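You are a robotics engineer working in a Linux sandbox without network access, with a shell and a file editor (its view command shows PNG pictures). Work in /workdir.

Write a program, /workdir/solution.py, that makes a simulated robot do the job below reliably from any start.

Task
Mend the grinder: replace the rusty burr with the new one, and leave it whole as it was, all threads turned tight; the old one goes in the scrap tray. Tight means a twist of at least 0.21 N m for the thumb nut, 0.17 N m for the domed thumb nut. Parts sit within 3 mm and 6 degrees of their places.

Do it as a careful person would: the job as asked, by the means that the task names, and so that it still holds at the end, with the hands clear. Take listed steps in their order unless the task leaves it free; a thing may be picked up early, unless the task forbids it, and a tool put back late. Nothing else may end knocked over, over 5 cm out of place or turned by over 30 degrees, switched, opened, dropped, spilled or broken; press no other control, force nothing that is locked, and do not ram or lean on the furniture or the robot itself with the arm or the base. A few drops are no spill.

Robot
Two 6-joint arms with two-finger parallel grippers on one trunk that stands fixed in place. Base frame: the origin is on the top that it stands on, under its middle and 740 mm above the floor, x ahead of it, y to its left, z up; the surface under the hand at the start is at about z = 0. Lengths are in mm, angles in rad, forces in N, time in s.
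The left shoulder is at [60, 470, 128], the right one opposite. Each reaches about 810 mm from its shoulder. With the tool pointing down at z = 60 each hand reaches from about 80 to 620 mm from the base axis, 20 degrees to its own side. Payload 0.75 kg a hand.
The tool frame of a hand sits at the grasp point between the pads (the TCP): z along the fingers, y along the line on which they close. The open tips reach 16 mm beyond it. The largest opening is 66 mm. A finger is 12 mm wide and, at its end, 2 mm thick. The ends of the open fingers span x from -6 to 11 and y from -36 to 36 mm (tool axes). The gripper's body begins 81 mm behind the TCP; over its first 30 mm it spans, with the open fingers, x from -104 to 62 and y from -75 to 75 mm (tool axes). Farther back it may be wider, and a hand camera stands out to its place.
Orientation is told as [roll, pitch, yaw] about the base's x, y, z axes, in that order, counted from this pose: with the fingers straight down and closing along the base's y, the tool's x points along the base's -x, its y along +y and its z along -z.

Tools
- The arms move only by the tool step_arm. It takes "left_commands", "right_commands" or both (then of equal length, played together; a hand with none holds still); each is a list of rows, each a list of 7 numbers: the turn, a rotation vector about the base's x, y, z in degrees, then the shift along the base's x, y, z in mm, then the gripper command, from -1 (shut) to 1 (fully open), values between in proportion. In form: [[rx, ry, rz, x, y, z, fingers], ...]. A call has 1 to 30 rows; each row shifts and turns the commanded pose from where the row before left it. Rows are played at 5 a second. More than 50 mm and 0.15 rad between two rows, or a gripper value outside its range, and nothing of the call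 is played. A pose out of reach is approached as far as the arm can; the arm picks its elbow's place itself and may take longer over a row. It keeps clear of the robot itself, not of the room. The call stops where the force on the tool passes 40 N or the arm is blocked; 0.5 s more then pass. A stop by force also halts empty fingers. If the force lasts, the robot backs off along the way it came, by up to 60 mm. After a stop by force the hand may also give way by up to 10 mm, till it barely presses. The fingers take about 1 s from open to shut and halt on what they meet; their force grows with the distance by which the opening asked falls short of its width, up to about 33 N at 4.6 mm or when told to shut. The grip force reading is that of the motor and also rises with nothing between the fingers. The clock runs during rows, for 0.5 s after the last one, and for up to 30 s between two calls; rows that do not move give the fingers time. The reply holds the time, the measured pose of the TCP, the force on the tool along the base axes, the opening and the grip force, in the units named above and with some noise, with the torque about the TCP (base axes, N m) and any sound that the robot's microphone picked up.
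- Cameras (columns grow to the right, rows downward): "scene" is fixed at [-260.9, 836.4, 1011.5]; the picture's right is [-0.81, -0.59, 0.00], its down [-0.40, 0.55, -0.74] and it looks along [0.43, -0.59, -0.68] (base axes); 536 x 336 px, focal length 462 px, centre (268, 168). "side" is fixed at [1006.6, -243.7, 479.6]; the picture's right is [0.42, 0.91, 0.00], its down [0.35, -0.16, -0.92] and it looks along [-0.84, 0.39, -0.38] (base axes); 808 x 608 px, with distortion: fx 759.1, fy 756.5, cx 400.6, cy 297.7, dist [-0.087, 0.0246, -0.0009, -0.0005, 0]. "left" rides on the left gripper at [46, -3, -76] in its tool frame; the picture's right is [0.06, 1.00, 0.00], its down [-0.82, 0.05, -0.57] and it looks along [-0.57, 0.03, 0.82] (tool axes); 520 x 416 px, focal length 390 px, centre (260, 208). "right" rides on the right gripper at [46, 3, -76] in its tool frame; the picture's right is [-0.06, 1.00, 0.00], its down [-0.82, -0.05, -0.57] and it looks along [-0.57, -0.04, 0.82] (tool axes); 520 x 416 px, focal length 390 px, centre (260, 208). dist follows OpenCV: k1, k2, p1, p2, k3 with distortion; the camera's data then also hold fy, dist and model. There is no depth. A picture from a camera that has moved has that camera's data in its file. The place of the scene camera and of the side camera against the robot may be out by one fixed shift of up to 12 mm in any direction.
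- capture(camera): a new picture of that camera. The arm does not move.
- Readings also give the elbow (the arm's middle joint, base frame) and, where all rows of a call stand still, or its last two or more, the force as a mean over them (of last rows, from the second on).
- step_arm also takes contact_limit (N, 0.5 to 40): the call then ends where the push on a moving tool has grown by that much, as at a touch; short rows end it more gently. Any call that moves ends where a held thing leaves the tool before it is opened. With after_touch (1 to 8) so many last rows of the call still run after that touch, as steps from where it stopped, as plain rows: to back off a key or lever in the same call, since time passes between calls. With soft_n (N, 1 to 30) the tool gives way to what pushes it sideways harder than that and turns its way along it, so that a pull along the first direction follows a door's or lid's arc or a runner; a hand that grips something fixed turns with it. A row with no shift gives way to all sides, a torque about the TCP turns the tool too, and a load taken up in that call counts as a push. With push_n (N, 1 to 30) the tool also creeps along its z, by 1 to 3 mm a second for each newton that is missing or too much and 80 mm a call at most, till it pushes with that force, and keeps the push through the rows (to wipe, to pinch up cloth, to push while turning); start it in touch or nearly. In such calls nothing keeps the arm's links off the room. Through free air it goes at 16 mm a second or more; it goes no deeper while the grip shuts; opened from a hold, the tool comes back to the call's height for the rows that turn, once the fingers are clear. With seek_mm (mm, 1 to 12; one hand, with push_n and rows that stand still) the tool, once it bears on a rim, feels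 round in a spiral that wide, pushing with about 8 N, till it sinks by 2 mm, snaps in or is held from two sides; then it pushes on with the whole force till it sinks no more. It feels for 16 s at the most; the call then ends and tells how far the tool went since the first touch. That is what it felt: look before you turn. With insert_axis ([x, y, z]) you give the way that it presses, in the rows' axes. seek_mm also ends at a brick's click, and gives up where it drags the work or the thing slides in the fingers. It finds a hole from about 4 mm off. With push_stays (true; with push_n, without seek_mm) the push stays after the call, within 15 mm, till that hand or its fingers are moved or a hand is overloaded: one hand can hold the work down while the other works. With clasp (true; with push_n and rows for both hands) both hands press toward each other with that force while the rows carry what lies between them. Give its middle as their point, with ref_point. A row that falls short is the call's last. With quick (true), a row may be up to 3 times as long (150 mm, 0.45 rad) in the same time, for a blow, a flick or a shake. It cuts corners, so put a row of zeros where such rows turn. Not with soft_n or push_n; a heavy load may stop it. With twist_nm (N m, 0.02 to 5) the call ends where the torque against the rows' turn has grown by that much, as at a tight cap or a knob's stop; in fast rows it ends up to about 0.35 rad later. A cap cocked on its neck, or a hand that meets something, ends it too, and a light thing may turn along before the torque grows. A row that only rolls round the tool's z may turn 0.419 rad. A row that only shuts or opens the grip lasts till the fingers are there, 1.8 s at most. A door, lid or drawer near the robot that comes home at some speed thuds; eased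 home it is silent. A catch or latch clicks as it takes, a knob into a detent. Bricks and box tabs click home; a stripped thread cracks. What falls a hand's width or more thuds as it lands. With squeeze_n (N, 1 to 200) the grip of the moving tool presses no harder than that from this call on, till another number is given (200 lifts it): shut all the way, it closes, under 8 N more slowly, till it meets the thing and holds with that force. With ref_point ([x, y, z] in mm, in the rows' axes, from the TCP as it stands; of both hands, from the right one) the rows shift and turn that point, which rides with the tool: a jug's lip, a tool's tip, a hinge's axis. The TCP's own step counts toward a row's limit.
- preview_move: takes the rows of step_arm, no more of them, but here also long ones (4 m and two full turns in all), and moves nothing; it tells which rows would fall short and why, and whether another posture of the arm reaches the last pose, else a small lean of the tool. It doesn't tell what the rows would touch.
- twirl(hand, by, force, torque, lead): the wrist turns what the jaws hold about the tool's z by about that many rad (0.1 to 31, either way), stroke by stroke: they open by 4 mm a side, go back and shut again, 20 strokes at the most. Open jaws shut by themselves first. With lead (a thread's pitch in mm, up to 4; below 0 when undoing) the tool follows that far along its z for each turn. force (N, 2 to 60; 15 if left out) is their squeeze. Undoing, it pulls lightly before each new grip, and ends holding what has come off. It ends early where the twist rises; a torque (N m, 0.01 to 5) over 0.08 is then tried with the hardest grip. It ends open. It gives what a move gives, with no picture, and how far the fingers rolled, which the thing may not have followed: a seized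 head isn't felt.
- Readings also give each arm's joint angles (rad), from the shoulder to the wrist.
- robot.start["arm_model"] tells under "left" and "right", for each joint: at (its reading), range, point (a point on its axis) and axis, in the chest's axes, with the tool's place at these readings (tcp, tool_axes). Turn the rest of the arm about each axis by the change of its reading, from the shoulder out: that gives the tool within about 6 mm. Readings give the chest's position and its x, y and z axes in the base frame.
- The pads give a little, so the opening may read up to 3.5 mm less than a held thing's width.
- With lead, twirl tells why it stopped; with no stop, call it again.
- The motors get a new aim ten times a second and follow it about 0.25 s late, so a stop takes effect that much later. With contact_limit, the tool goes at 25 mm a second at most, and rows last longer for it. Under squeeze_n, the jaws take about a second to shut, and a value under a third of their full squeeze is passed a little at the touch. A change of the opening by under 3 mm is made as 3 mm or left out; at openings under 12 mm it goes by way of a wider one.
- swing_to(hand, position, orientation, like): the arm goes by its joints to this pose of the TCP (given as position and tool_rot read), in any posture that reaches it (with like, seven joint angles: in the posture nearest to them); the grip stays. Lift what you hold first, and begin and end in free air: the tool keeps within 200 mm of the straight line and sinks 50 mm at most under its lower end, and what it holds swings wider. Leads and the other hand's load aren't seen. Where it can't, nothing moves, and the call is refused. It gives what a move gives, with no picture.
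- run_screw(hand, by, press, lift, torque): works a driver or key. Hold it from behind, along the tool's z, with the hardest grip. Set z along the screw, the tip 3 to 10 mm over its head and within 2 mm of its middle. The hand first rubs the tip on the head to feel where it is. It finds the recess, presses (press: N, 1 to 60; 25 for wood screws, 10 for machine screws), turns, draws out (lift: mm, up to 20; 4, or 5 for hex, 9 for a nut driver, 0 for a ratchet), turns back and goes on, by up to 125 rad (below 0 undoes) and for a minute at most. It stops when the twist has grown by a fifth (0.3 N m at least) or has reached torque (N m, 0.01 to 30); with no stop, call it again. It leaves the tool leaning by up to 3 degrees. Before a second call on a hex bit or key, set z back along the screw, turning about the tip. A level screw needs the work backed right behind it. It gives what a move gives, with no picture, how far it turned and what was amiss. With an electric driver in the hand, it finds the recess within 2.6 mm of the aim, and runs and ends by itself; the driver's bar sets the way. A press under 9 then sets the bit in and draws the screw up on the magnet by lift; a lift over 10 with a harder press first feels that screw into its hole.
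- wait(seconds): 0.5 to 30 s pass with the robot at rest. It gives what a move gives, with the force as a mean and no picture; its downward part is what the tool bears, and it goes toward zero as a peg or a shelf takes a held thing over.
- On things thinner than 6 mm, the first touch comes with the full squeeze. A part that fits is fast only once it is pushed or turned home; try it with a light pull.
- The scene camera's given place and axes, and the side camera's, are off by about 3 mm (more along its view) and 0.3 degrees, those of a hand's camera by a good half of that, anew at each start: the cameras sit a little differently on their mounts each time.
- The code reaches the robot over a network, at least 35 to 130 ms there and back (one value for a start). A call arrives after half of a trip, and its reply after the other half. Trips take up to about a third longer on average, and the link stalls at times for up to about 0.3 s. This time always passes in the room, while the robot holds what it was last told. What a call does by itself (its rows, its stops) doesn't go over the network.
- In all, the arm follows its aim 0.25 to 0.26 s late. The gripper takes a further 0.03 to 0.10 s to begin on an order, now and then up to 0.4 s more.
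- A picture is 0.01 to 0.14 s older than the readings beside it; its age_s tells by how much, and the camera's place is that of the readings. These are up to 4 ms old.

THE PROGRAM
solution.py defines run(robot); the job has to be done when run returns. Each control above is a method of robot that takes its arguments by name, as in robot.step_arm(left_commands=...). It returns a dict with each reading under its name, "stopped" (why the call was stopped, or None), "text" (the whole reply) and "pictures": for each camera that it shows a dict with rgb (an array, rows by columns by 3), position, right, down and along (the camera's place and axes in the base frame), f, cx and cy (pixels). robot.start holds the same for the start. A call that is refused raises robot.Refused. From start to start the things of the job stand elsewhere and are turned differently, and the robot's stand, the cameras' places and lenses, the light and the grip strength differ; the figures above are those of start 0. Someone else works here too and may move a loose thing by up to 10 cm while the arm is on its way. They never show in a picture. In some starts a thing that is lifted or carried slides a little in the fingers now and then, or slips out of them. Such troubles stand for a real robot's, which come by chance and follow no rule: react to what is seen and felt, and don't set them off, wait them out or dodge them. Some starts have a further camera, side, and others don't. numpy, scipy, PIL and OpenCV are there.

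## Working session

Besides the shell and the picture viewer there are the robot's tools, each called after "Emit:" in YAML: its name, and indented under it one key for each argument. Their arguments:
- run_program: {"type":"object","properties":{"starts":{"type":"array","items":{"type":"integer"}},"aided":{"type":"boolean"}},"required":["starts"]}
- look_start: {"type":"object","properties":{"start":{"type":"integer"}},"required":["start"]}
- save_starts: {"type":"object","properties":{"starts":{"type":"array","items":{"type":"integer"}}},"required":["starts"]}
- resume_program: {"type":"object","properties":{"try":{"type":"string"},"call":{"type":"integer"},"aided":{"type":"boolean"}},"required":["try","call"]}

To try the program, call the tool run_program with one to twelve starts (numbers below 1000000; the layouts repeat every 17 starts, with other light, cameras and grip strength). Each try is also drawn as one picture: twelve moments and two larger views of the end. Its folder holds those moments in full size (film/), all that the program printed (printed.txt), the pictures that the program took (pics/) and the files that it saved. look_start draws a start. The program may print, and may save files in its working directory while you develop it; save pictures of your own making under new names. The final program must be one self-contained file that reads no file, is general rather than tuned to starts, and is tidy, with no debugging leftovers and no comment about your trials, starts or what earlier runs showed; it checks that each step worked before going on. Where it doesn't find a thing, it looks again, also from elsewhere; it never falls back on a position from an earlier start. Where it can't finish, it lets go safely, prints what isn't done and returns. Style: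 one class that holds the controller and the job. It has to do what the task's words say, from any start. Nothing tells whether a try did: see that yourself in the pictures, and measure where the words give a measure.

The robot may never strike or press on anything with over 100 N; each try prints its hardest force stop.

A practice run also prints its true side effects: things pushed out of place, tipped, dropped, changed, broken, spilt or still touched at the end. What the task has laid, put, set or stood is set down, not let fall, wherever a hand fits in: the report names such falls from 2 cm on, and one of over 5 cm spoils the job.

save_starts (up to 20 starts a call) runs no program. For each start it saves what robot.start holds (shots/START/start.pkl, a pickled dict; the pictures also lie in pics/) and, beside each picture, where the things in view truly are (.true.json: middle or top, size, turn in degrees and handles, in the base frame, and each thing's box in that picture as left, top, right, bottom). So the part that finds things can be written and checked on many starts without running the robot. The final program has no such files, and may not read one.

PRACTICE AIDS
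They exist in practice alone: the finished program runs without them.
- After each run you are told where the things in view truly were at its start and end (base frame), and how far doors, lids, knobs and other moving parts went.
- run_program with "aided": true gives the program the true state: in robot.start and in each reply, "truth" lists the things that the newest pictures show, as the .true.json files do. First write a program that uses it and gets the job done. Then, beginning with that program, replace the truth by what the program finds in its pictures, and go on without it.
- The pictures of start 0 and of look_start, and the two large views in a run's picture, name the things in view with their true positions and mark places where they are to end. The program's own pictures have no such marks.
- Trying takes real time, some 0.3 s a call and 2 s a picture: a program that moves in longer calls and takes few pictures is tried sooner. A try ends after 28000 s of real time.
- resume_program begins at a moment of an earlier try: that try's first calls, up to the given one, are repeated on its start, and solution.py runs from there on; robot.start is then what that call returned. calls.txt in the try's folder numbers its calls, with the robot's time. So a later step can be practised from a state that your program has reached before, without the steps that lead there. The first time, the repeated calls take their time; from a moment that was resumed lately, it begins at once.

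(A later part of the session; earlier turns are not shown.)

```bash
cd /workdir && cat p1*.py p2*.py p3*.py
```

```text
"""Mend the grinder: take it apart, swap the rusty burr for the new one, and put it together.

The arms' readings are only roughly true, so the hand cameras do the measuring: the edges of a
3-D model of every thing are fitted to each picture, and one Kalman filter keeps the poses of
the things, the error of each arm and the mount of each camera. Lengths are in mm, angles in rad.
"""
from functools import partial
from itertools import product
from types import SimpleNamespace as Record

import cv2
import numpy as np
from scipy.spatial import cKDTree
from scipy.spatial.transform import Rotation

# ---------------------------------------------------------------------------- poses

UP = np.array([0.0, 0.0, 1.0])
TOOL_DOWN = np.diag([-1.0, 1.0, -1.0])


def turn(vector):
    return Rotation.from_rotvec(vector).as_matrix()


def turn_of(matrix):
    return Rotation.from_matrix(matrix).as_rotvec()


def frame(axes=np.eye(3), place=(0, 0, 0)):
    pose = np.eye(4)
    pose[:3, :3], pose[:3, 3] = axes, place
    return pose


def upright(x, y, z, yaw=0.0):
    return frame(turn(yaw * UP), (x, y, z))


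def inverse(pose):
    return frame(pose[:3, :3].T, -pose[:3, :3].T @ pose[:3, 3])


def carry(pose, points):
    return np.asarray(points, float) @ pose[:3, :3].T + pose[:3, 3]


def raised(poses, by):
    poses = np.array(poses)
    poses[..., 2, 3] += by
    return poses


def pitched(angle):
    return frame(turn((0, angle, 0)))


def swung(pose, vector, about):
    """The pose turned by a rotation vector about a point."""
    return frame(turn(vector), about - turn(vector) @ about) @ pose


def nudged(pose, step):
    """The pose moved by a six-vector: a shift, and a turn about its own origin."""
    return frame(turn(step[3:]) @ pose[:3, :3], pose[:3, 3] + step[:3])


def gap(pose, goal):
    """The six-vector that nudges a pose into the goal."""
    return np.r_[goal[:3, 3] - pose[:3, 3], turn_of(goal[:3, :3] @ pose[:3, :3].T)]


def unit(vectors):
    vectors = np.asarray(vectors, float)
    return vectors / np.maximum(np.linalg.norm(vectors, axis=-1, keepdims=True), 1e-9)


def wrap(angle, period=2 * np.pi):
    return (angle + period / 2) % period - period / 2


def bearing(vector):
    return np.arctan2(vector[1], vector[0])


def heading(angle):
    return np.array([np.cos(angle), np.sin(angle), 0.0])


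def yaw_of(pose):
    return np.arctan2(-pose[..., 0, 1], pose[..., 1, 1])


def tilt_of(pose):
    return np.arccos(np.clip(pose[2, 2], -1, 1))


def apart(a, b):
    """Level distance between places."""
    return np.linalg.norm(np.asarray(a)[..., :2] - np.asarray(b)[..., :2], axis=-1)


def spread(xy=0.0, z=0.0, tilt=0.0, yaw=0.0):
    """Covariance of a pose from its standard deviations in mm and degrees."""
    return np.diag(np.r_[xy, xy, z, np.radians([tilt, tilt, yaw])] ** 2)


# ---------------------------------------------------------------------------- shapes

# How the inner side of an edge differs from its outer side, as (lightness, warmth of colour).
ANY, LIGHT, DARK, WARM, COLD = range(5)
CONTRAST = np.array([(0, 0), (1, 0), (-1, 0), (0, 1), (0, -1)], float)


def line(start, end, outward, contrast=ANY):
    return "line", contrast, np.array(start, float), np.array(end, float), np.array(outward, float)


def skylines(lines):
    """Level lines that show only where the face below them is turned away."""
    return [("skyline", *edge[1:]) for edge in lines]


def circle(radius, z, contrast=ANY, x=0, y=0):
    """A level circle; a negative radius is the rim of a hole."""
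    return "circle", contrast, np.array([x, y, z], float), radius


def outline(profile, contrast=ANY, x=0, y=0):
    """The outline and sharp rims of a round body, from its (radius, z) profile, bottom first."""
    return "outline", contrast, np.array([x, y, 0.0]), np.array(profile, float)


def rectangle(half_x, half_y, z, contrast=ANY, side=1):
    corners = [(-half_x, -half_y, z), (half_x, -half_y, z), (half_x, half_y, z), (-half_x, half_y, z)]
    return [line(corners[i], corners[(i + 1) % 4], side * heading((i - 1) * np.pi / 2), contrast) for i in range(4)]


def block(half_x, half_y, low, high, x=0, y=0):
    return "block", np.array([x, y, (low + high) / 2]), np.array([half_x, half_y, (high - low) / 2])


def drum(radius, low, high, x=0, y=0):
    return "drum", np.array([x, y, (low + high) / 2]), np.array([radius, radius, (high - low) / 2])


def trace(edge, eye, step):
    """Points along an edge as seen from the eye, with its direction and outward side at each."""
    kind, _, at, *rest = edge
    if kind == "skyline" and (eye - at) @ rest[1] > 0.05 * eye[2]:
        return np.zeros((3, 0, 3))
    if kind in ("line", "skyline"):
        count = int(np.linalg.norm(rest[0] - at) / step) + 1
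        points = at + np.outer((np.arange(count) + 0.5) / count, rest[0] - at)
        return points, np.tile(unit(rest[0] - at), (count, 1)), np.tile(rest[1], (count, 1))
    if kind == "circle":
        angles = np.linspace(0, 2 * np.pi, max(10, int(2 * np.pi * abs(rest[0]) / step)), endpoint=False)
        radial = np.stack([np.cos(angles), np.sin(angles), 0 * angles], 1)
        return at + abs(rest[0]) * radial, radial[:, [1, 0, 2]] * (-1, 1, 0), np.sign(rest[0]) * radial
    profile, eye, pieces = rest[0], eye - at, []
    normals = unit(np.diff(profile, axis=0)[:, ::-1] * (1, -1))
    facing = (normals * ((0, eye[2]) - profile[:-1])).sum(1)
    for i, (out, up) in enumerate(normals):
        if abs(facing[i]) < abs(out) * np.hypot(*eye[:2]):
            for angle in bearing(eye) + np.arccos(-facing[i] / out / np.hypot(*eye[:2])) * np.array([-1, 1]):
                axes = np.array([heading(angle), UP])
                pieces.append(trace(line(*(at + profile[i:i + 2] @ axes), (out, up) @ axes), eye, step))
        if i:
            points, along, radial = trace(circle(*profile[i], ANY, *at[:2]), eye, step)
            below, above = (normals[k, 0] * (radial @ eye) + facing[k] > 0 for k in (i - 1, i))
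            keep = (below ^ above) | (below & (normals[i - 1] @ normals[i] < 0.5))
            middle = normals[i - 1] + normals[i]
            pieces.append((points[keep], along[keep], middle[0] * radial[keep] + middle[1] * UP))
    return [np.concatenate(column) for column in zip(np.zeros((3, 0, 3)), *pieces)]


def hidden(solids, points, eye):
    """Which points have one of the solids between them and the eye."""
    reach = np.linalg.norm(eye - points, axis=1)
    rays = unit(eye - points)
    rays[np.abs(rays) < 1e-9] = 1e-9
    blocked = np.zeros(len(points), bool)
    for kind, centre, half in solids:
        off = points - centre
        a, b = (-half - off) / rays, (half - off) / rays
        enter, leave = np.minimum(a, b).max(1), np.maximum(a, b).min(1)
        if kind == "drum":
            level, middle = (rays[:, :2] ** 2).sum(1), -(off * rays)[:, :2].sum(1)
            chord = np.sqrt(np.maximum(middle ** 2 - level * ((off[:, :2] ** 2).sum(1) - half[0] ** 2), 0))
            enter, leave = np.maximum((middle - chord) / level, enter), np.minimum((middle + chord) / level, leave)
        blocked |= np.minimum(leave, reach) > np.maximum(enter, 0) + 0.3
    return blocked


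def distance_to(solids, points):
    """Roughly how far each point lies outside the solids; below zero it is inside."""
    distance = np.full(len(points), np.inf)
    for kind, centre, half in solids:
        off = np.abs(points - centre)
        if kind == "drum":
            off[:, :2] = np.hypot(off[:, :1], off[:, 1:2])
        distance = np.minimum(distance, (off - half).max(1))
    return distance


def surface(solids, step=6.0):
    """Points spread over the solids' surfaces."""
    clouds = [np.zeros((0, 3))]
    for kind, centre, half in solids:
        grid = np.stack(np.meshgrid(*[np.linspace(-1, 1, int(2 * h / step) + 2) for h in half]), -1).reshape(-1, 3)
        grid = grid[np.abs(grid).max(1) > 0.999]
        if kind == "drum":
            grid[:, :2] = unit(grid[:, :2]) * np.abs(grid[:, :2]).max(1, keepdims=True)
        clouds.append(centre + grid * half)
    return np.concatenate(clouds)


def make_shape(edges=(), solids=(), period=0.0, rests=(frame(),), proof=0.55, **grip):
    """Edges to see a thing by, solids that it fills, the turn that leaves it the same, how it can lie,
    and the share of its edges that has to show before it counts as found."""
    cloud = surface(solids)
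    middle = (cloud.min(0) + cloud.max(0)) / 2 if solids else np.zeros(3)
    return Record(edges=edges, solids=solids, cloud=cloud, middle=middle, period=period, rests=rests, proof=proof,
                  size=np.linalg.norm(cloud - middle, axis=1).max(initial=0), **grip)


def finger_edges(opening):
    """The straight outlines of both fingers, in the tool's frame."""
    edges = []
    for side in (-1, 1):
        def spot(x, out, z):
            return x, side * (opening / 2 + out), z
        edges += [line(spot(-1.9, 0.2, 17.1), spot(-17.1, 4.45, -25), (-1, 0, 0)),
                  line(spot(7.0, 0.2, 17.1), spot(-1.9, 0.2, 17.1), (0, -side, 0)),
                  line(spot(8.2, 1.6, 17.1), spot(13.5, 13.9, -10), (1, 0, 0))]
    return edges


def distance_to_hand(points, least, most):
    """How far points, in the tool's frame, lie outside the hand at openings from least to most.

    The fingers are taken as stouter than they are, the more so the farther from their tips.
    """
    x, y, up = points[:, 0], np.abs(points[:, 1]), FINGER_TIP - points[:, 2]
    fingers = np.max([y - most / 2 - 2 - 0.46 * up, least / 2 - y, x - 8.2 - 0.25 * up, -1.9 - 0.4 * up - x, -up, up - 100], 0)
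    return np.minimum(fingers, distance_to(PALM, points))


FINGER_TIP = 17.0
PAD = 12.5
PALM = [block(88, 92, -200, -76, x=-21), block(24, 30, -110, -61, x=44)]
PALM_POINTS = surface(PALM, 60)

# ---------------------------------------------------------------------------- the things of the job

BOARD_TOP = 12.0
BOARD_HALF = np.array([400.0, 155.0])
TRAY_FLOOR = 4.0
LID_TOP = 90.0
FLANGE_TOP = 24.0
HOPPER_TOP = 58.0
STUDS = (-64.0, 64.0)
THREAD_PITCH = 1.0
THREAD_LENGTH = 6.0
MOST_TURNS = 12
MAST = surface([drum(50, 0, 70, x=60), drum(25, 70, 600, x=60)], 15)


def tipped(*degrees):
    return tuple(pitched(angle) for angle in np.radians(degrees))


# A part also has: its width between the pads, the opening to approach it with, and the height
# above its foot at which the pads take it.
SHAPES = {
    "board": make_shape(rectangle(390, 145.3, 0, WARM, side=-1), period=np.pi),
    "peg": make_shape([outline([(0, 0), (5.7, 0), (5.7, 7), (4.9, 8), (0, 8)], WARM)], [drum(5.2, 0, 7)], proof=0.35),
    "tray": make_shape(
        rectangle(55, 45, 20, WARM),
        [block(3, 44, 0, 18, x=x) for x in (-51, 51)] + [block(54, 3, 0, 18, y=y) for y in (-41, 41)], np.pi),
    "body": make_shape(
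        skylines(rectangle(83.6, 55.6, -1)) + rectangle(78, 50, -75, WARM) + rectangle(3.9, 3.9, 75)
        + [outline([(0, 0), (32, 0), (32, 3), (28, 3)], COLD), outline([(6, 0), (6, 62)]),
           outline([(3, 76), (3, 82), (1.9, 83.2), (0, 83.2)])]
        + [outline([(0, 0), (7.8, 0), (7.8, 20), (3, 20)], DARK, x) for x in STUDS]
        + [outline([(3, 20), (3, 30), (2, 31), (0, 31)], LIGHT, x) for x in STUDS],
        [block(82, 54, -8, -1.5), block(77, 49, -78, -1.5), block(89, 59, -78, -76),
         drum(5.8, 0, 63.5), block(3.5, 3.5, 63, 74.5), drum(2.7, 75, 82)]
        + [drum(radius, 0, top, x) for x in STUDS for radius, top in ((7.4, 19.5), (2.7, 29.7))], 2 * np.pi),
    "burr": make_shape(
        [outline([(0, 0), (16.9, 0), (16.9, 8), (10.45, 26), (0, 26)]), circle(-6.6, 26, LIGHT), circle(-6.6, 0, LIGHT)],
        [drum(16, 0.3, 8), drum(12.5, 8, 17), drum(9.7, 17, 25.6)], rests=tipped(0, 30, 110, 180),
        width=32.5, opening=42, pad=6.3),
    "ring": make_shape(
        [outline([(0, 0), (26.8, 0), (26.8, 19.4), (0, 19.4)]), circle(-13.5, 20), circle(-20, 0)],
        [drum(26.3, 0.3, 19)], rests=tipped(0, 90, 180), width=52.8, opening=66, pad=12),
    "hopper": make_shape(
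        [circle(29.05, 40), circle(-26.7, 40, LIGHT), circle(10.6, 40, LIGHT), circle(-6.6, 40, LIGHT), circle(-18, 0)]
        + [line((11.5 * end, y, 38.8), (25.5 * end, y, 38.8), (0, y / 2, 0), LIGHT) for end, y in product((-1, 1), (-2, 2))]
        + rectangle(76.7, 13.2, 4, WARM) + rectangle(76.7, 13.2, 0, WARM)[::2] + [circle(-3.6, 4, ANY, x) for x in STUDS],
        [drum(28, 0.3, 38.5), block(76, 12.7, 0.3, 3.6)], np.pi,
        rests=(frame(), frame(turn((np.pi / 2, 0, 0))), pitched(np.pi)), width=56.5, opening=66, pad=32),
    "nut": make_shape(
        [outline([(0, 0), (13.8, 0), (13.8, 17), (0, 17)]), circle(-3, 17, LIGHT), circle(-3, 0, LIGHT)],
        [drum(13.5, 0.3, 16.6)], rests=tipped(0, 90), width=26.3, opening=37, pad=11.5, grip_lever=0.0105),
    "crank": make_shape(
        [edge for z in (0, 12) for edge in rectangle(10.6, 10.6, z) + rectangle(4.6, 4.6, z, side=-1)]
        + [line((side * 6.4, -11, 5.8), (side * 6.4, -75, 5.8), (side, 0, 0)) for side in (-1, 1)]
        + [outline([(5, 14), (9.9, 17), (10.9, 24), (10.6, 31), (7.1, 35), (0, 36)], WARM, y=-70.2)],
        [block(10.3, 10.3, 0.3, 11.6), block(6, 33, 0.5, 5.3, y=-43), drum(9.5, 17, 32, y=-70), drum(5, 5, 35.5, y=-70)],
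        2 * np.pi, rests=(frame(), *tipped(90, -90), frame(turn((2.8, 0, 0)))), width=20.7, opening=36, pad=6.5),
    "cap": make_shape(
        [outline([(0, 0), (12.5, 0), (12.7, 9), (12.3, 13.5), (10, 17.8), (5.6, 20.7), (0, 21.5)]), circle(-3, 0, LIGHT)],
        [drum(12, 0.3, 13), drum(9.3, 13, 17.5), drum(4, 17.5, 20.5)], rests=tipped(0, 90, 180),
        width=24, opening=34, pad=8, grip_lever=0.014),
}


def make_part(shape, seat, pin_top, ledges=(), tight=None, ahead=0.0):
    """A part of the grinder. Its seat and the top of the pin that it goes over are counted from the middle
    of the lid, the ledges on which it can catch from its seat. A nut is tight at the given twist, and
    a part that its nut will drag round is put on so many degrees ahead."""
    return Record(shape=SHAPES[shape], seat=frame(place=seat), pin_top=pin_top, ledges=ledges, tight=tight,
                  ahead=np.radians(ahead), seated=min([3.2, *(0.65 * ledge for ledge in ledges)]))


PARTS = {
    "rusty burr": make_part("burr", (0, 0, 0), 83),
    "new burr": make_part("burr", (0, 0, 0), 83, (75, 64)),
    "ring": make_part("ring", (0, 0, 0), 83, (3,)),
    "hopper": make_part("hopper", (0, 0, 20), 83, (23, 11)),
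    "first nut": make_part("nut", (STUDS[0], 0, FLANGE_TOP), 31, tight=0.21),
    "second nut": make_part("nut", (STUDS[1], 0, FLANGE_TOP), 31, tight=0.21),
    "crank": make_part("crank", (0, 0, 64), 83, (11,), ahead=2.5),
    "domed nut": make_part("cap", (0, 0, 76), 83, tight=0.17),
}
ABOVE_THE_BURR = ("ring", "hopper", "first nut", "second nut", "crank", "domed nut")
```

```bash
cd /workdir && cat p4*.py p5*.py
```

```text
# ---------------------------------------------------------------------------- pictures

WIDEST_SLIDE = 64
LIKELY = 0.2


def develop(picture):
    """A picture as lightness and warmth of colour, whose steps a colour cast leaves alone."""
    rgb = picture["rgb"].astype(np.float32)
    layers = np.dstack([0.25 * np.sqrt(rgb.mean(2) + 4), np.log((rgb[..., 0] + 14) / (rgb[..., 2] + 14))])
    return Record(rgb=rgb, layers=cv2.GaussianBlur(layers, (0, 0), 0.8), f=picture["f"],
                  centre=np.array([picture["cx"], picture["cy"]]) - 0.5, size=np.array(rgb.shape[1::-1]),
                  maps={}, hits={}, masked=False, unexplained=np.ones(rgb.shape[:2], np.float32))


def project(view, camera, points):
    local = carry(inverse(camera), points)
    return view.f * local[..., :2] / np.maximum(local[..., 2:], 1e-3) + view.centre


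def sample(image, pixels):
    pixels = pixels.astype(np.float32)
    return cv2.remap(image, pixels[..., 0], pixels[..., 1], cv2.INTER_LINEAR, borderMode=cv2.BORDER_REPLICATE)


def step_strength(steps, contrast):
    """Size of steps in (lightness, warmth), and whether they have the expected sense."""
    size = np.hypot(steps[..., 0], steps[..., 1])
    return size, ((steps * contrast).sum(-1) >= 0.25 * size * np.abs(contrast).sum(-1))


def crossings(view, seen, reach):
    """Offset and strength of the picture's edges along the normal through each model point."""
    offsets = np.arange(-reach - 2, reach + 3)
    pixels = seen.pixels[:, None] + offsets[:, None] * seen.normals[:, None]
    sideways = 1.5 * seen.normals[:, None, ::-1] * (-1, 1)
    profile = sum(sample(view.layers, pixels + k * sideways) for k in (-1, 0, 1)) / 3
    size, right_sense = step_strength(profile[:, :-2] - profile[:, 2:], CONTRAST[seen.contrast][:, None])
    before, here, after = size[:, :-2], size[:, 1:-1], size[:, 2:]
    peak = (here >= before) & (here > after) & right_sense[:, 1:-1]
    fraction = np.clip(0.5 * (before - after) / np.minimum(before - 2 * here + after, -1e-6), -0.5, 0.5)
    return offsets[2:-2] + fraction, np.where(peak, np.clip((here - 0.03) / 0.15, 0, 1), 0)


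def edge_map(view, direction, contrast):
    """How well each pixel's surroundings show an edge facing one of 16 directions."""
    if (direction, contrast) not in view.maps:
        if "slopes" not in view.maps:
            view.maps["slopes"] = [cv2.Sobel(view.layers, cv2.CV_32F, *order) / 4 for order in ((1, 0), (0, 1))]
        across, down = view.maps["slopes"]
        c, s = heading(direction * np.pi / 8)[:2].astype(np.float32)
        size, right_sense = step_strength(-c * across - s * down, CONTRAST[contrast].astype(np.float32))
        purity = size ** 2 / ((across ** 2 + down ** 2).sum(2) + 1e-6)
        score = np.clip((size - 0.04) / 0.15, 0, 1) * purity ** 4 * right_sense * view.unexplained
        score = cv2.GaussianBlur(cv2.dilate(score, np.ones((3, 3), np.uint8)), (0, 0), 1.0)
        view.maps[direction, contrast] = np.pad(score - cv2.blur(score, (25, 25)) / 2, WIDEST_SLIDE)
    return view.maps[direction, contrast]


def slide(view, seen, reach):
    """The shift in pixels at which the model points lie best on edges, and their summed score."""
    total = np.zeros((reach + 1, reach + 1), np.float32)
    directions = np.round(bearing(seen.normals.T) * 8 / np.pi).astype(int) % 16
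    for (u, v), direction, contrast in zip(np.round(seen.pixels).astype(int) + WIDEST_SLIDE - reach, directions, seen.contrast):
        total += edge_map(view, direction, contrast)[v:v + 2 * reach + 1:2, u:u + 2 * reach + 1:2]
    row, column = np.unravel_index(total.argmax(), total.shape)
    return 2.0 * np.array([column, row]) - reach, total[row, column]


def score(guess):
    return guess.score


def support(views, names):
    """The share of these things' edges that the pictures bear out, and how many points that rests on."""
    hits = np.concatenate([view.hits.get(name, ()) for view, name in product(views, names)])
    return hits.sum() / (len(hits) + 4), len(hits)


def slip(pose, size):
    """Covariance of a held thing that may have slid along the fingers or swung about the pads, by about so much."""
    lever = np.eye(6)
    lever[:3, 3:] = np.cross(np.eye(3), pose[:3, 3] - PAD * UP).T
    return lever @ np.diag((size * np.r_[0.25, 0.1, 0.8, np.radians([0.3, 1.5, 0.9])]) ** 2) @ lever.T


# ---------------------------------------------------------------------------- the robot

HANDS = ("left", "right")
JOINTS = [0, 1, 3, 4, 5, 6]
# How far the tool hangs from its aim, as a shift and a turn, for an arm that points along x.
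SAG = np.array([(-3.0, 0, -13), (0, 0.02, 0)])
# A swing of the joints' aims that dies away, in dead bands: it leaves no joint held off by its friction.
# A stretched arm needs the slow one.
TREMOR = (1.5, 1.5, -1.1, -1.1, 0.7, 0.7, 0)
SLOW_TREMOR = (0.8, 1.5, 1.5, 0.6, -0.3, -1.1, -1.1, -0.2, 0.7, 0.7, 0)
TREMOR_SENSE = np.array([1, -1, 1, -1, -1, 0])
FULL_OPENING = 66.0
FULL_SQUEEZE = 200
ARM_LENGTH = 606.0
HAND_LENGTH = 200.0
LONGEST_STRETCH = 595.0
WIDEST_TWIST = 2.75
ATTEMPTS = 6
RUNNING_TWIST = 0.15
SLIPPING_TWIST = 0.25
TWIST_MARGIN = 0.08
# Offsets (x, y, yaw) to try in turn where a part catches on a ledge.
FEELERS = [size * np.append(heading(2.4 * i)[:2], 0.03 * np.sin(1.9 * i)) for i, size in enumerate(np.linspace(0, 1.7, 16))]


class Setback(Exception):
    """A step went wrong in a way that is worth another try."""


class GrinderRepair:
    """Controller of both arms, the model of the scene, and the job itself."""

    def __init__(self, robot):
        self.robot = robot
        self.reply = robot.start
        self.arms = {hand: self.describe_arm(hand) for hand in HANDS}
        self.things = {}
        self.covariance = np.zeros((0, 0))
        self.keep_off = []
        self.handled = set()
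        self.tightened = set()
        for hand in HANDS:
            picture = robot.start["pictures"][hand]
            axes = Rotation.from_matrix(np.array([picture[k] for k in ("right", "down", "along")]).T).as_matrix()
            mount = inverse(self.reading(hand)) @ frame(axes, picture["position"])
            self.add(hand, make_shape())
            self.add(hand + " camera", make_shape())
            self.add(hand + " fingers", make_shape(finger_edges(FULL_OPENING)))
            self.enter(hand, None, frame(), spread(3.5, 2.5, 2.5, 2.2))
            self.enter(hand + " camera", hand, mount, spread(2, 2, 0.2, 0.2))
            self.things[hand + " fingers"].on = hand
        for name in ("board", "peg", "tray", "body", *PARTS):
            self.add(name, PARTS[name].shape if name in PARTS else SHAPES[name])
        for name in ("rusty burr", *ABOVE_THE_BURR):
            self.enter(name, "body", PARTS[name].seat, spread(0.2, 0.1, 0, 0.2))
        self.forget("body")

    # ------------------------------------------------------------------------ kinematics

    def describe_arm(self, hand):
        model, chest = self.reply["arm_model"][hand], np.array(self.reply["chest position"])
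        points = np.array(model["point"])[JOINTS] + chest
        axes = Rotation.from_matrix(np.array(model["tool_axes"]).T).as_matrix()
        return Record(angles=np.array(model["at"])[JOINTS], points=points, axes=unit(np.array(model["axis"])[JOINTS]),
                      shoulder=points[1], tool=frame(axes, model["tcp"] + chest), aim=None, sag=SAG.copy(), landings=0,
                      opening=FULL_OPENING, wide=FULL_OPENING, last_look=self.reading(hand), taken=frame(), idle=False)

    def reading(self, hand):
        """The pose of the tool as the motors tell it."""
        axes = Rotation.from_euler("xyz", self.reply[hand + "_tool_rot"]).as_matrix() @ TOOL_DOWN
        return frame(axes, self.reply[hand + "_position"])

    def width(self, hand):
        return self.reply[hand + "_grip_width"]

    def forward(self, hand, angles):
        """Tool pose and Jacobian at these joint angles."""
        arm, pose, axes, points = self.arms[hand], frame(), [], []
        for point, axis, change in zip(arm.points, arm.axes, angles - arm.angles):
            axes.append(pose[:3, :3] @ axis)
            points.append(carry(pose, point))
            pose = pose @ swung(frame(), axis * change, point)
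        pose = pose @ arm.tool
        return pose, np.vstack([np.cross(axes, pose[:3, 3] - points).T, np.transpose(axes)])

    def angles_after(self, hand, way):
        """The joint angles at the end of a way that begins near the present pose."""
        angles = np.array(self.reply[hand + "_joint angles"])[JOINTS]
        weights = np.repeat([1, HAND_LENGTH], 3)
        for pose in [*way, *way[-1:] * 5]:
            now, jacobian = self.forward(hand, angles)
            scaled = jacobian * weights[:, None]
            angles = angles + np.linalg.solve(scaled.T @ scaled + 400 * np.eye(6), scaled.T @ (gap(now, pose) * weights))
        return angles

    def wrist(self, hand, poses):
        """From the shoulder to the wrist."""
        return poses[..., :3, 3] - HAND_LENGTH * poses[..., :3, 2] - self.arms[hand].shoulder

    def azimuth(self, hand, place):
        return bearing(np.asarray(place)[:2] - self.arms[hand].shoulder[:2])

    def nearer_hand(self, place):
        return min(HANDS, key=lambda hand: apart(place, self.arms[hand].shoulder))

    @staticmethod
    def other(hand):
        return HANDS[hand == "left"]

    def posture(self, hand, poses):
        """The arm's stretch, and the bend and twist of its wrist, at these true tool poses."""
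        error = gap(frame(), self.things[hand].pose)
        error = error[:3] + np.cross(error[3:], HAND_LENGTH * UP)
        pointing, wrist = poses[..., :3, 2], self.wrist(hand, poses)
        out, up = apart(wrist, (0, 0)) - error[0], wrist[..., 2] - error[2]
        stretch, azimuth = np.hypot(out, up), np.arctan2(wrist[..., 1], wrist[..., 0])
        forearm = np.arctan2(out, up) + np.arccos(np.minimum(stretch / ARM_LENGTH, 1))
        outward = pointing[..., 0] * np.cos(azimuth) + pointing[..., 1] * np.sin(azimuth)
        bend = np.arccos(np.clip(np.sin(forearm) * outward + np.cos(forearm) * pointing[..., 2], -1, 1))
        return Record(out=out, stretch=stretch, bend=bend, azimuth=azimuth, twist=wrap(yaw_of(poses) - azimuth))

    def strain(self, hand, poses):
        """How awkward these true tool poses are for the arm; infinite where it can't take them."""
        arm = self.posture(hand, poses)
        lean = np.degrees(np.arccos(np.clip(-poses[..., 2, 2], -1, 1)))
        cost = (np.maximum(arm.stretch - 540, 0) / 30) ** 2 + (arm.twist / 1.5) ** 2 + lean / 6 + 60 * np.abs(poses[..., 2, 1])
        able = ((arm.out > 110) & (arm.stretch > 215) & (arm.stretch <= LONGEST_STRETCH) & (arm.bend < 2.1) & (arm.bend > 0.35)
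                & (np.abs(arm.twist) <= WIDEST_TWIST) & (lean < 56))
        return np.where(able, cost, np.inf)

    def within_reach(self, hand, pose, about=None):
        """The pose, leant outward about a point (the pads, if none is given) as far as the arm's length asks."""
        about = carry(pose, (0, 0, PAD)) if about is None else about
        step = np.radians(0.5) * heading(self.azimuth(hand, about) - np.pi / 2)
        for _ in range(80):
            arm = self.posture(hand, pose)
            if arm.stretch <= LONGEST_STRETCH and arm.bend < 2.1:
                break
            pose = swung(pose, step, about)
        return pose

    def arm_axes(self, hand, place):
        """The axes that turn with the arm about its shoulder; its error and its sag are counted in them."""
        return turn(self.azimuth(hand, place) * UP)

    def arm_error(self, hand, place):
        """How far the tool truly is from its reading, as a six-vector."""
        return (gap(frame(), self.things[hand].pose).reshape(2, 3) @ self.arm_axes(hand, place).T).ravel()

    def aim_for(self, hand, pose):
        """The aim at which the tool comes to rest at this true pose."""
        reading = nudged(pose, -self.arm_error(hand, pose[:3, 3]))
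        aim = nudged(reading, -(self.arms[hand].sag @ self.arm_axes(hand, pose[:3, 3]).T).ravel())
        wrist = self.wrist(hand, aim)
        return frame(place=min(ARM_LENGTH - 4 - np.linalg.norm(wrist), 0) * unit(wrist)) @ aim

    def tremor(self, hand, way):
        """The aims that shake the joints loose at the end of a way; the shoulder's friction grows with its load."""
        reach, angles = apart(way[-1][:3, 3], self.arms[hand].shoulder), self.angles_after(hand, way)
        dead_band = np.array([3, 5 + 0.031 * reach, 8, 3, 4.5, 4]) * 1e-3
        rest = self.forward(hand, angles)[0]
        sizes = SLOW_TREMOR if np.linalg.norm(self.wrist(hand, way[-1])) > 565 else TREMOR
        return [nudged(way[-1], gap(rest, self.forward(hand, angles + size * dead_band * TREMOR_SENSE)[0])) for size in sizes]

    # ------------------------------------------------------------------------ moving

    def fix_aim(self, hand):
        """Aim the arm at where it is; at the start and after a stop its aim is unknown."""
        arm, aim = self.arms[hand], self.aim_for(hand, self.where(hand))
        turned = Rotation.from_matrix(aim[:3, :3] @ TOOL_DOWN).as_euler("xyz")
        try:
            self.reply = self.robot.swing_to(hand=hand, position=aim[:3, 3].tolist(), orientation=turned.tolist(),
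                                             like=list(self.reply[hand + "_joint angles"]))
            arm.aim = aim
        except self.robot.Refused:
            arm.aim = self.reading(hand)

    def play(self, hand, poses=(), opening=None, rest=0, **options):
        """Lead the arm's aim through the poses, one a row; returns whether a rise in twist ended that."""
        arm = self.arms[hand]
        arm.opening, arm.idle = arm.opening if opening is None else opening, False
        grip = float(np.clip(2 * arm.opening / FULL_OPENING - 1, -1, 1))
        poses = [arm.aim, *poses]
        poses += poses[-1:] * rest
        for first in range(0, len(poses) - 1, 30):
            batch = poses[first:first + 31]
            steps = [gap(a, b) for a, b in zip(batch, batch[1:])]
            rows = [[*np.degrees(s[3:]).tolist(), *s[:3].tolist(), grip] for s in steps]
            self.reply = self.robot.step_arm(**{hand + "_commands": rows}, **options)
            stop = self.reply["stopped"] or next((key for key in self.reply if "out of reach" in key), None)
            if stop:
                self.fix_aim(hand)
                if "twist_nm" in options and "torque" in stop:
                    return True
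                raise Setback(stop)
            arm.aim = batch[-1]
        return False

    def path(self, hand, start, goal, pace, turning=0.14):
        """Poses along a straight line, turning the way that the wrist's range allows."""
        ends = self.posture(hand, np.array([start, goal]))
        swing = np.diff(ends.twist + ends.azimuth)[0]
        lean = turn_of(turn(-swing * UP) @ goal[:3, :3] @ start[:3, :3].T)
        shift = goal[:3, 3] - start[:3, 3]
        count = int(max(np.linalg.norm(shift) / pace, (abs(swing) + np.linalg.norm(lean)) / turning)) + 1
        return [frame(turn(s * swing * UP) @ turn(s * lean) @ start[:3, :3], start[:3, 3] + s * shift)
                for s in np.arange(1, count + 1) / count]

    def glide(self, hand, *goals, pace=8, opening=None):
        """Pass through these true tool poses and come to rest at the last; returns how far the tool stays above it."""
        way = [self.arms[hand].aim]
        for goal in goals:
            way += self.path(hand, way[-1], self.aim_for(hand, goal), pace)
        self.play(hand, way[1:] + self.tremor(hand, way), opening)
        return gap(goals[-1], self.where(hand))[2]

    def learn_sag(self, hand, goal, share):
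        self.arms[hand].sag += share * gap(goal, self.where(hand)).reshape(2, 3) @ self.arm_axes(hand, goal[:3, 3])

    def move(self, hand, *goals, pace=8, opening=None):
        """Glide through free air, and learn from where the tool ends how the arm sags there."""
        arm, far = self.arms[hand], max(np.linalg.norm(gap(self.where(hand), goal)[:3]) for goal in goals) > 50
        if self.glide(hand, *goals, pace=pace, opening=opening) > 8 and not far and self.reply[hand + "_force"][2] > 9:
            raise Setback("the hand has met something")
        arm.landings = 1 if far else min(arm.landings + 1, 3)
        self.learn_sag(hand, goals[-1], 1 / arm.landings)

    def land(self, hand, goal):
        """Glide a short way down; returns False if something holds the tool up."""
        lag = self.glide(hand, goal, pace=5)
        if lag < 4.5:
            self.learn_sag(hand, goal, 0.4)
        return lag < 3.5

    def is_at(self, hand, goal, level, height):
        miss = gap(self.where(hand), goal)
        return np.hypot(*miss[:2]) < level and abs(miss[2]) < height and np.hypot(*miss[3:5]) < 0.01 + 0.01 * level

    def settle(self, hand, goal):
        """Bring the tool exactly to a true pose close by; with each try a little less exactly will do."""
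        height = 1.5 if self.posture(hand, goal).stretch < 580 else 2.5
        for slack in np.linspace(1, 2, 12):
            if self.is_at(hand, goal, slack, height * slack):
                return
            self.move(hand, goal)
        raise Setback("the hand doesn't come to rest where it should")

    def ease(self, hand, opening=None):
        """Stay where the tool is and stop pressing; then open the fingers, if asked to."""
        self.play(hand, self.path(hand, self.arms[hand].aim, self.aim_for(hand, self.where(hand)), 20))
        if opening:
            self.play(hand, opening=opening, rest=1)

    def roll(self, hand, by, opening=None, step=0.4, **options):
        """Open or shut the fingers, then roll about the tool's axis; a positive angle undoes a nut."""
        aim, count = self.arms[hand].aim, int(abs(by) / step) + 1
        return self.play(hand, [aim @ upright(0, 0, 0, -by * i / count) for i in range(count + 1)], opening, **options)
```

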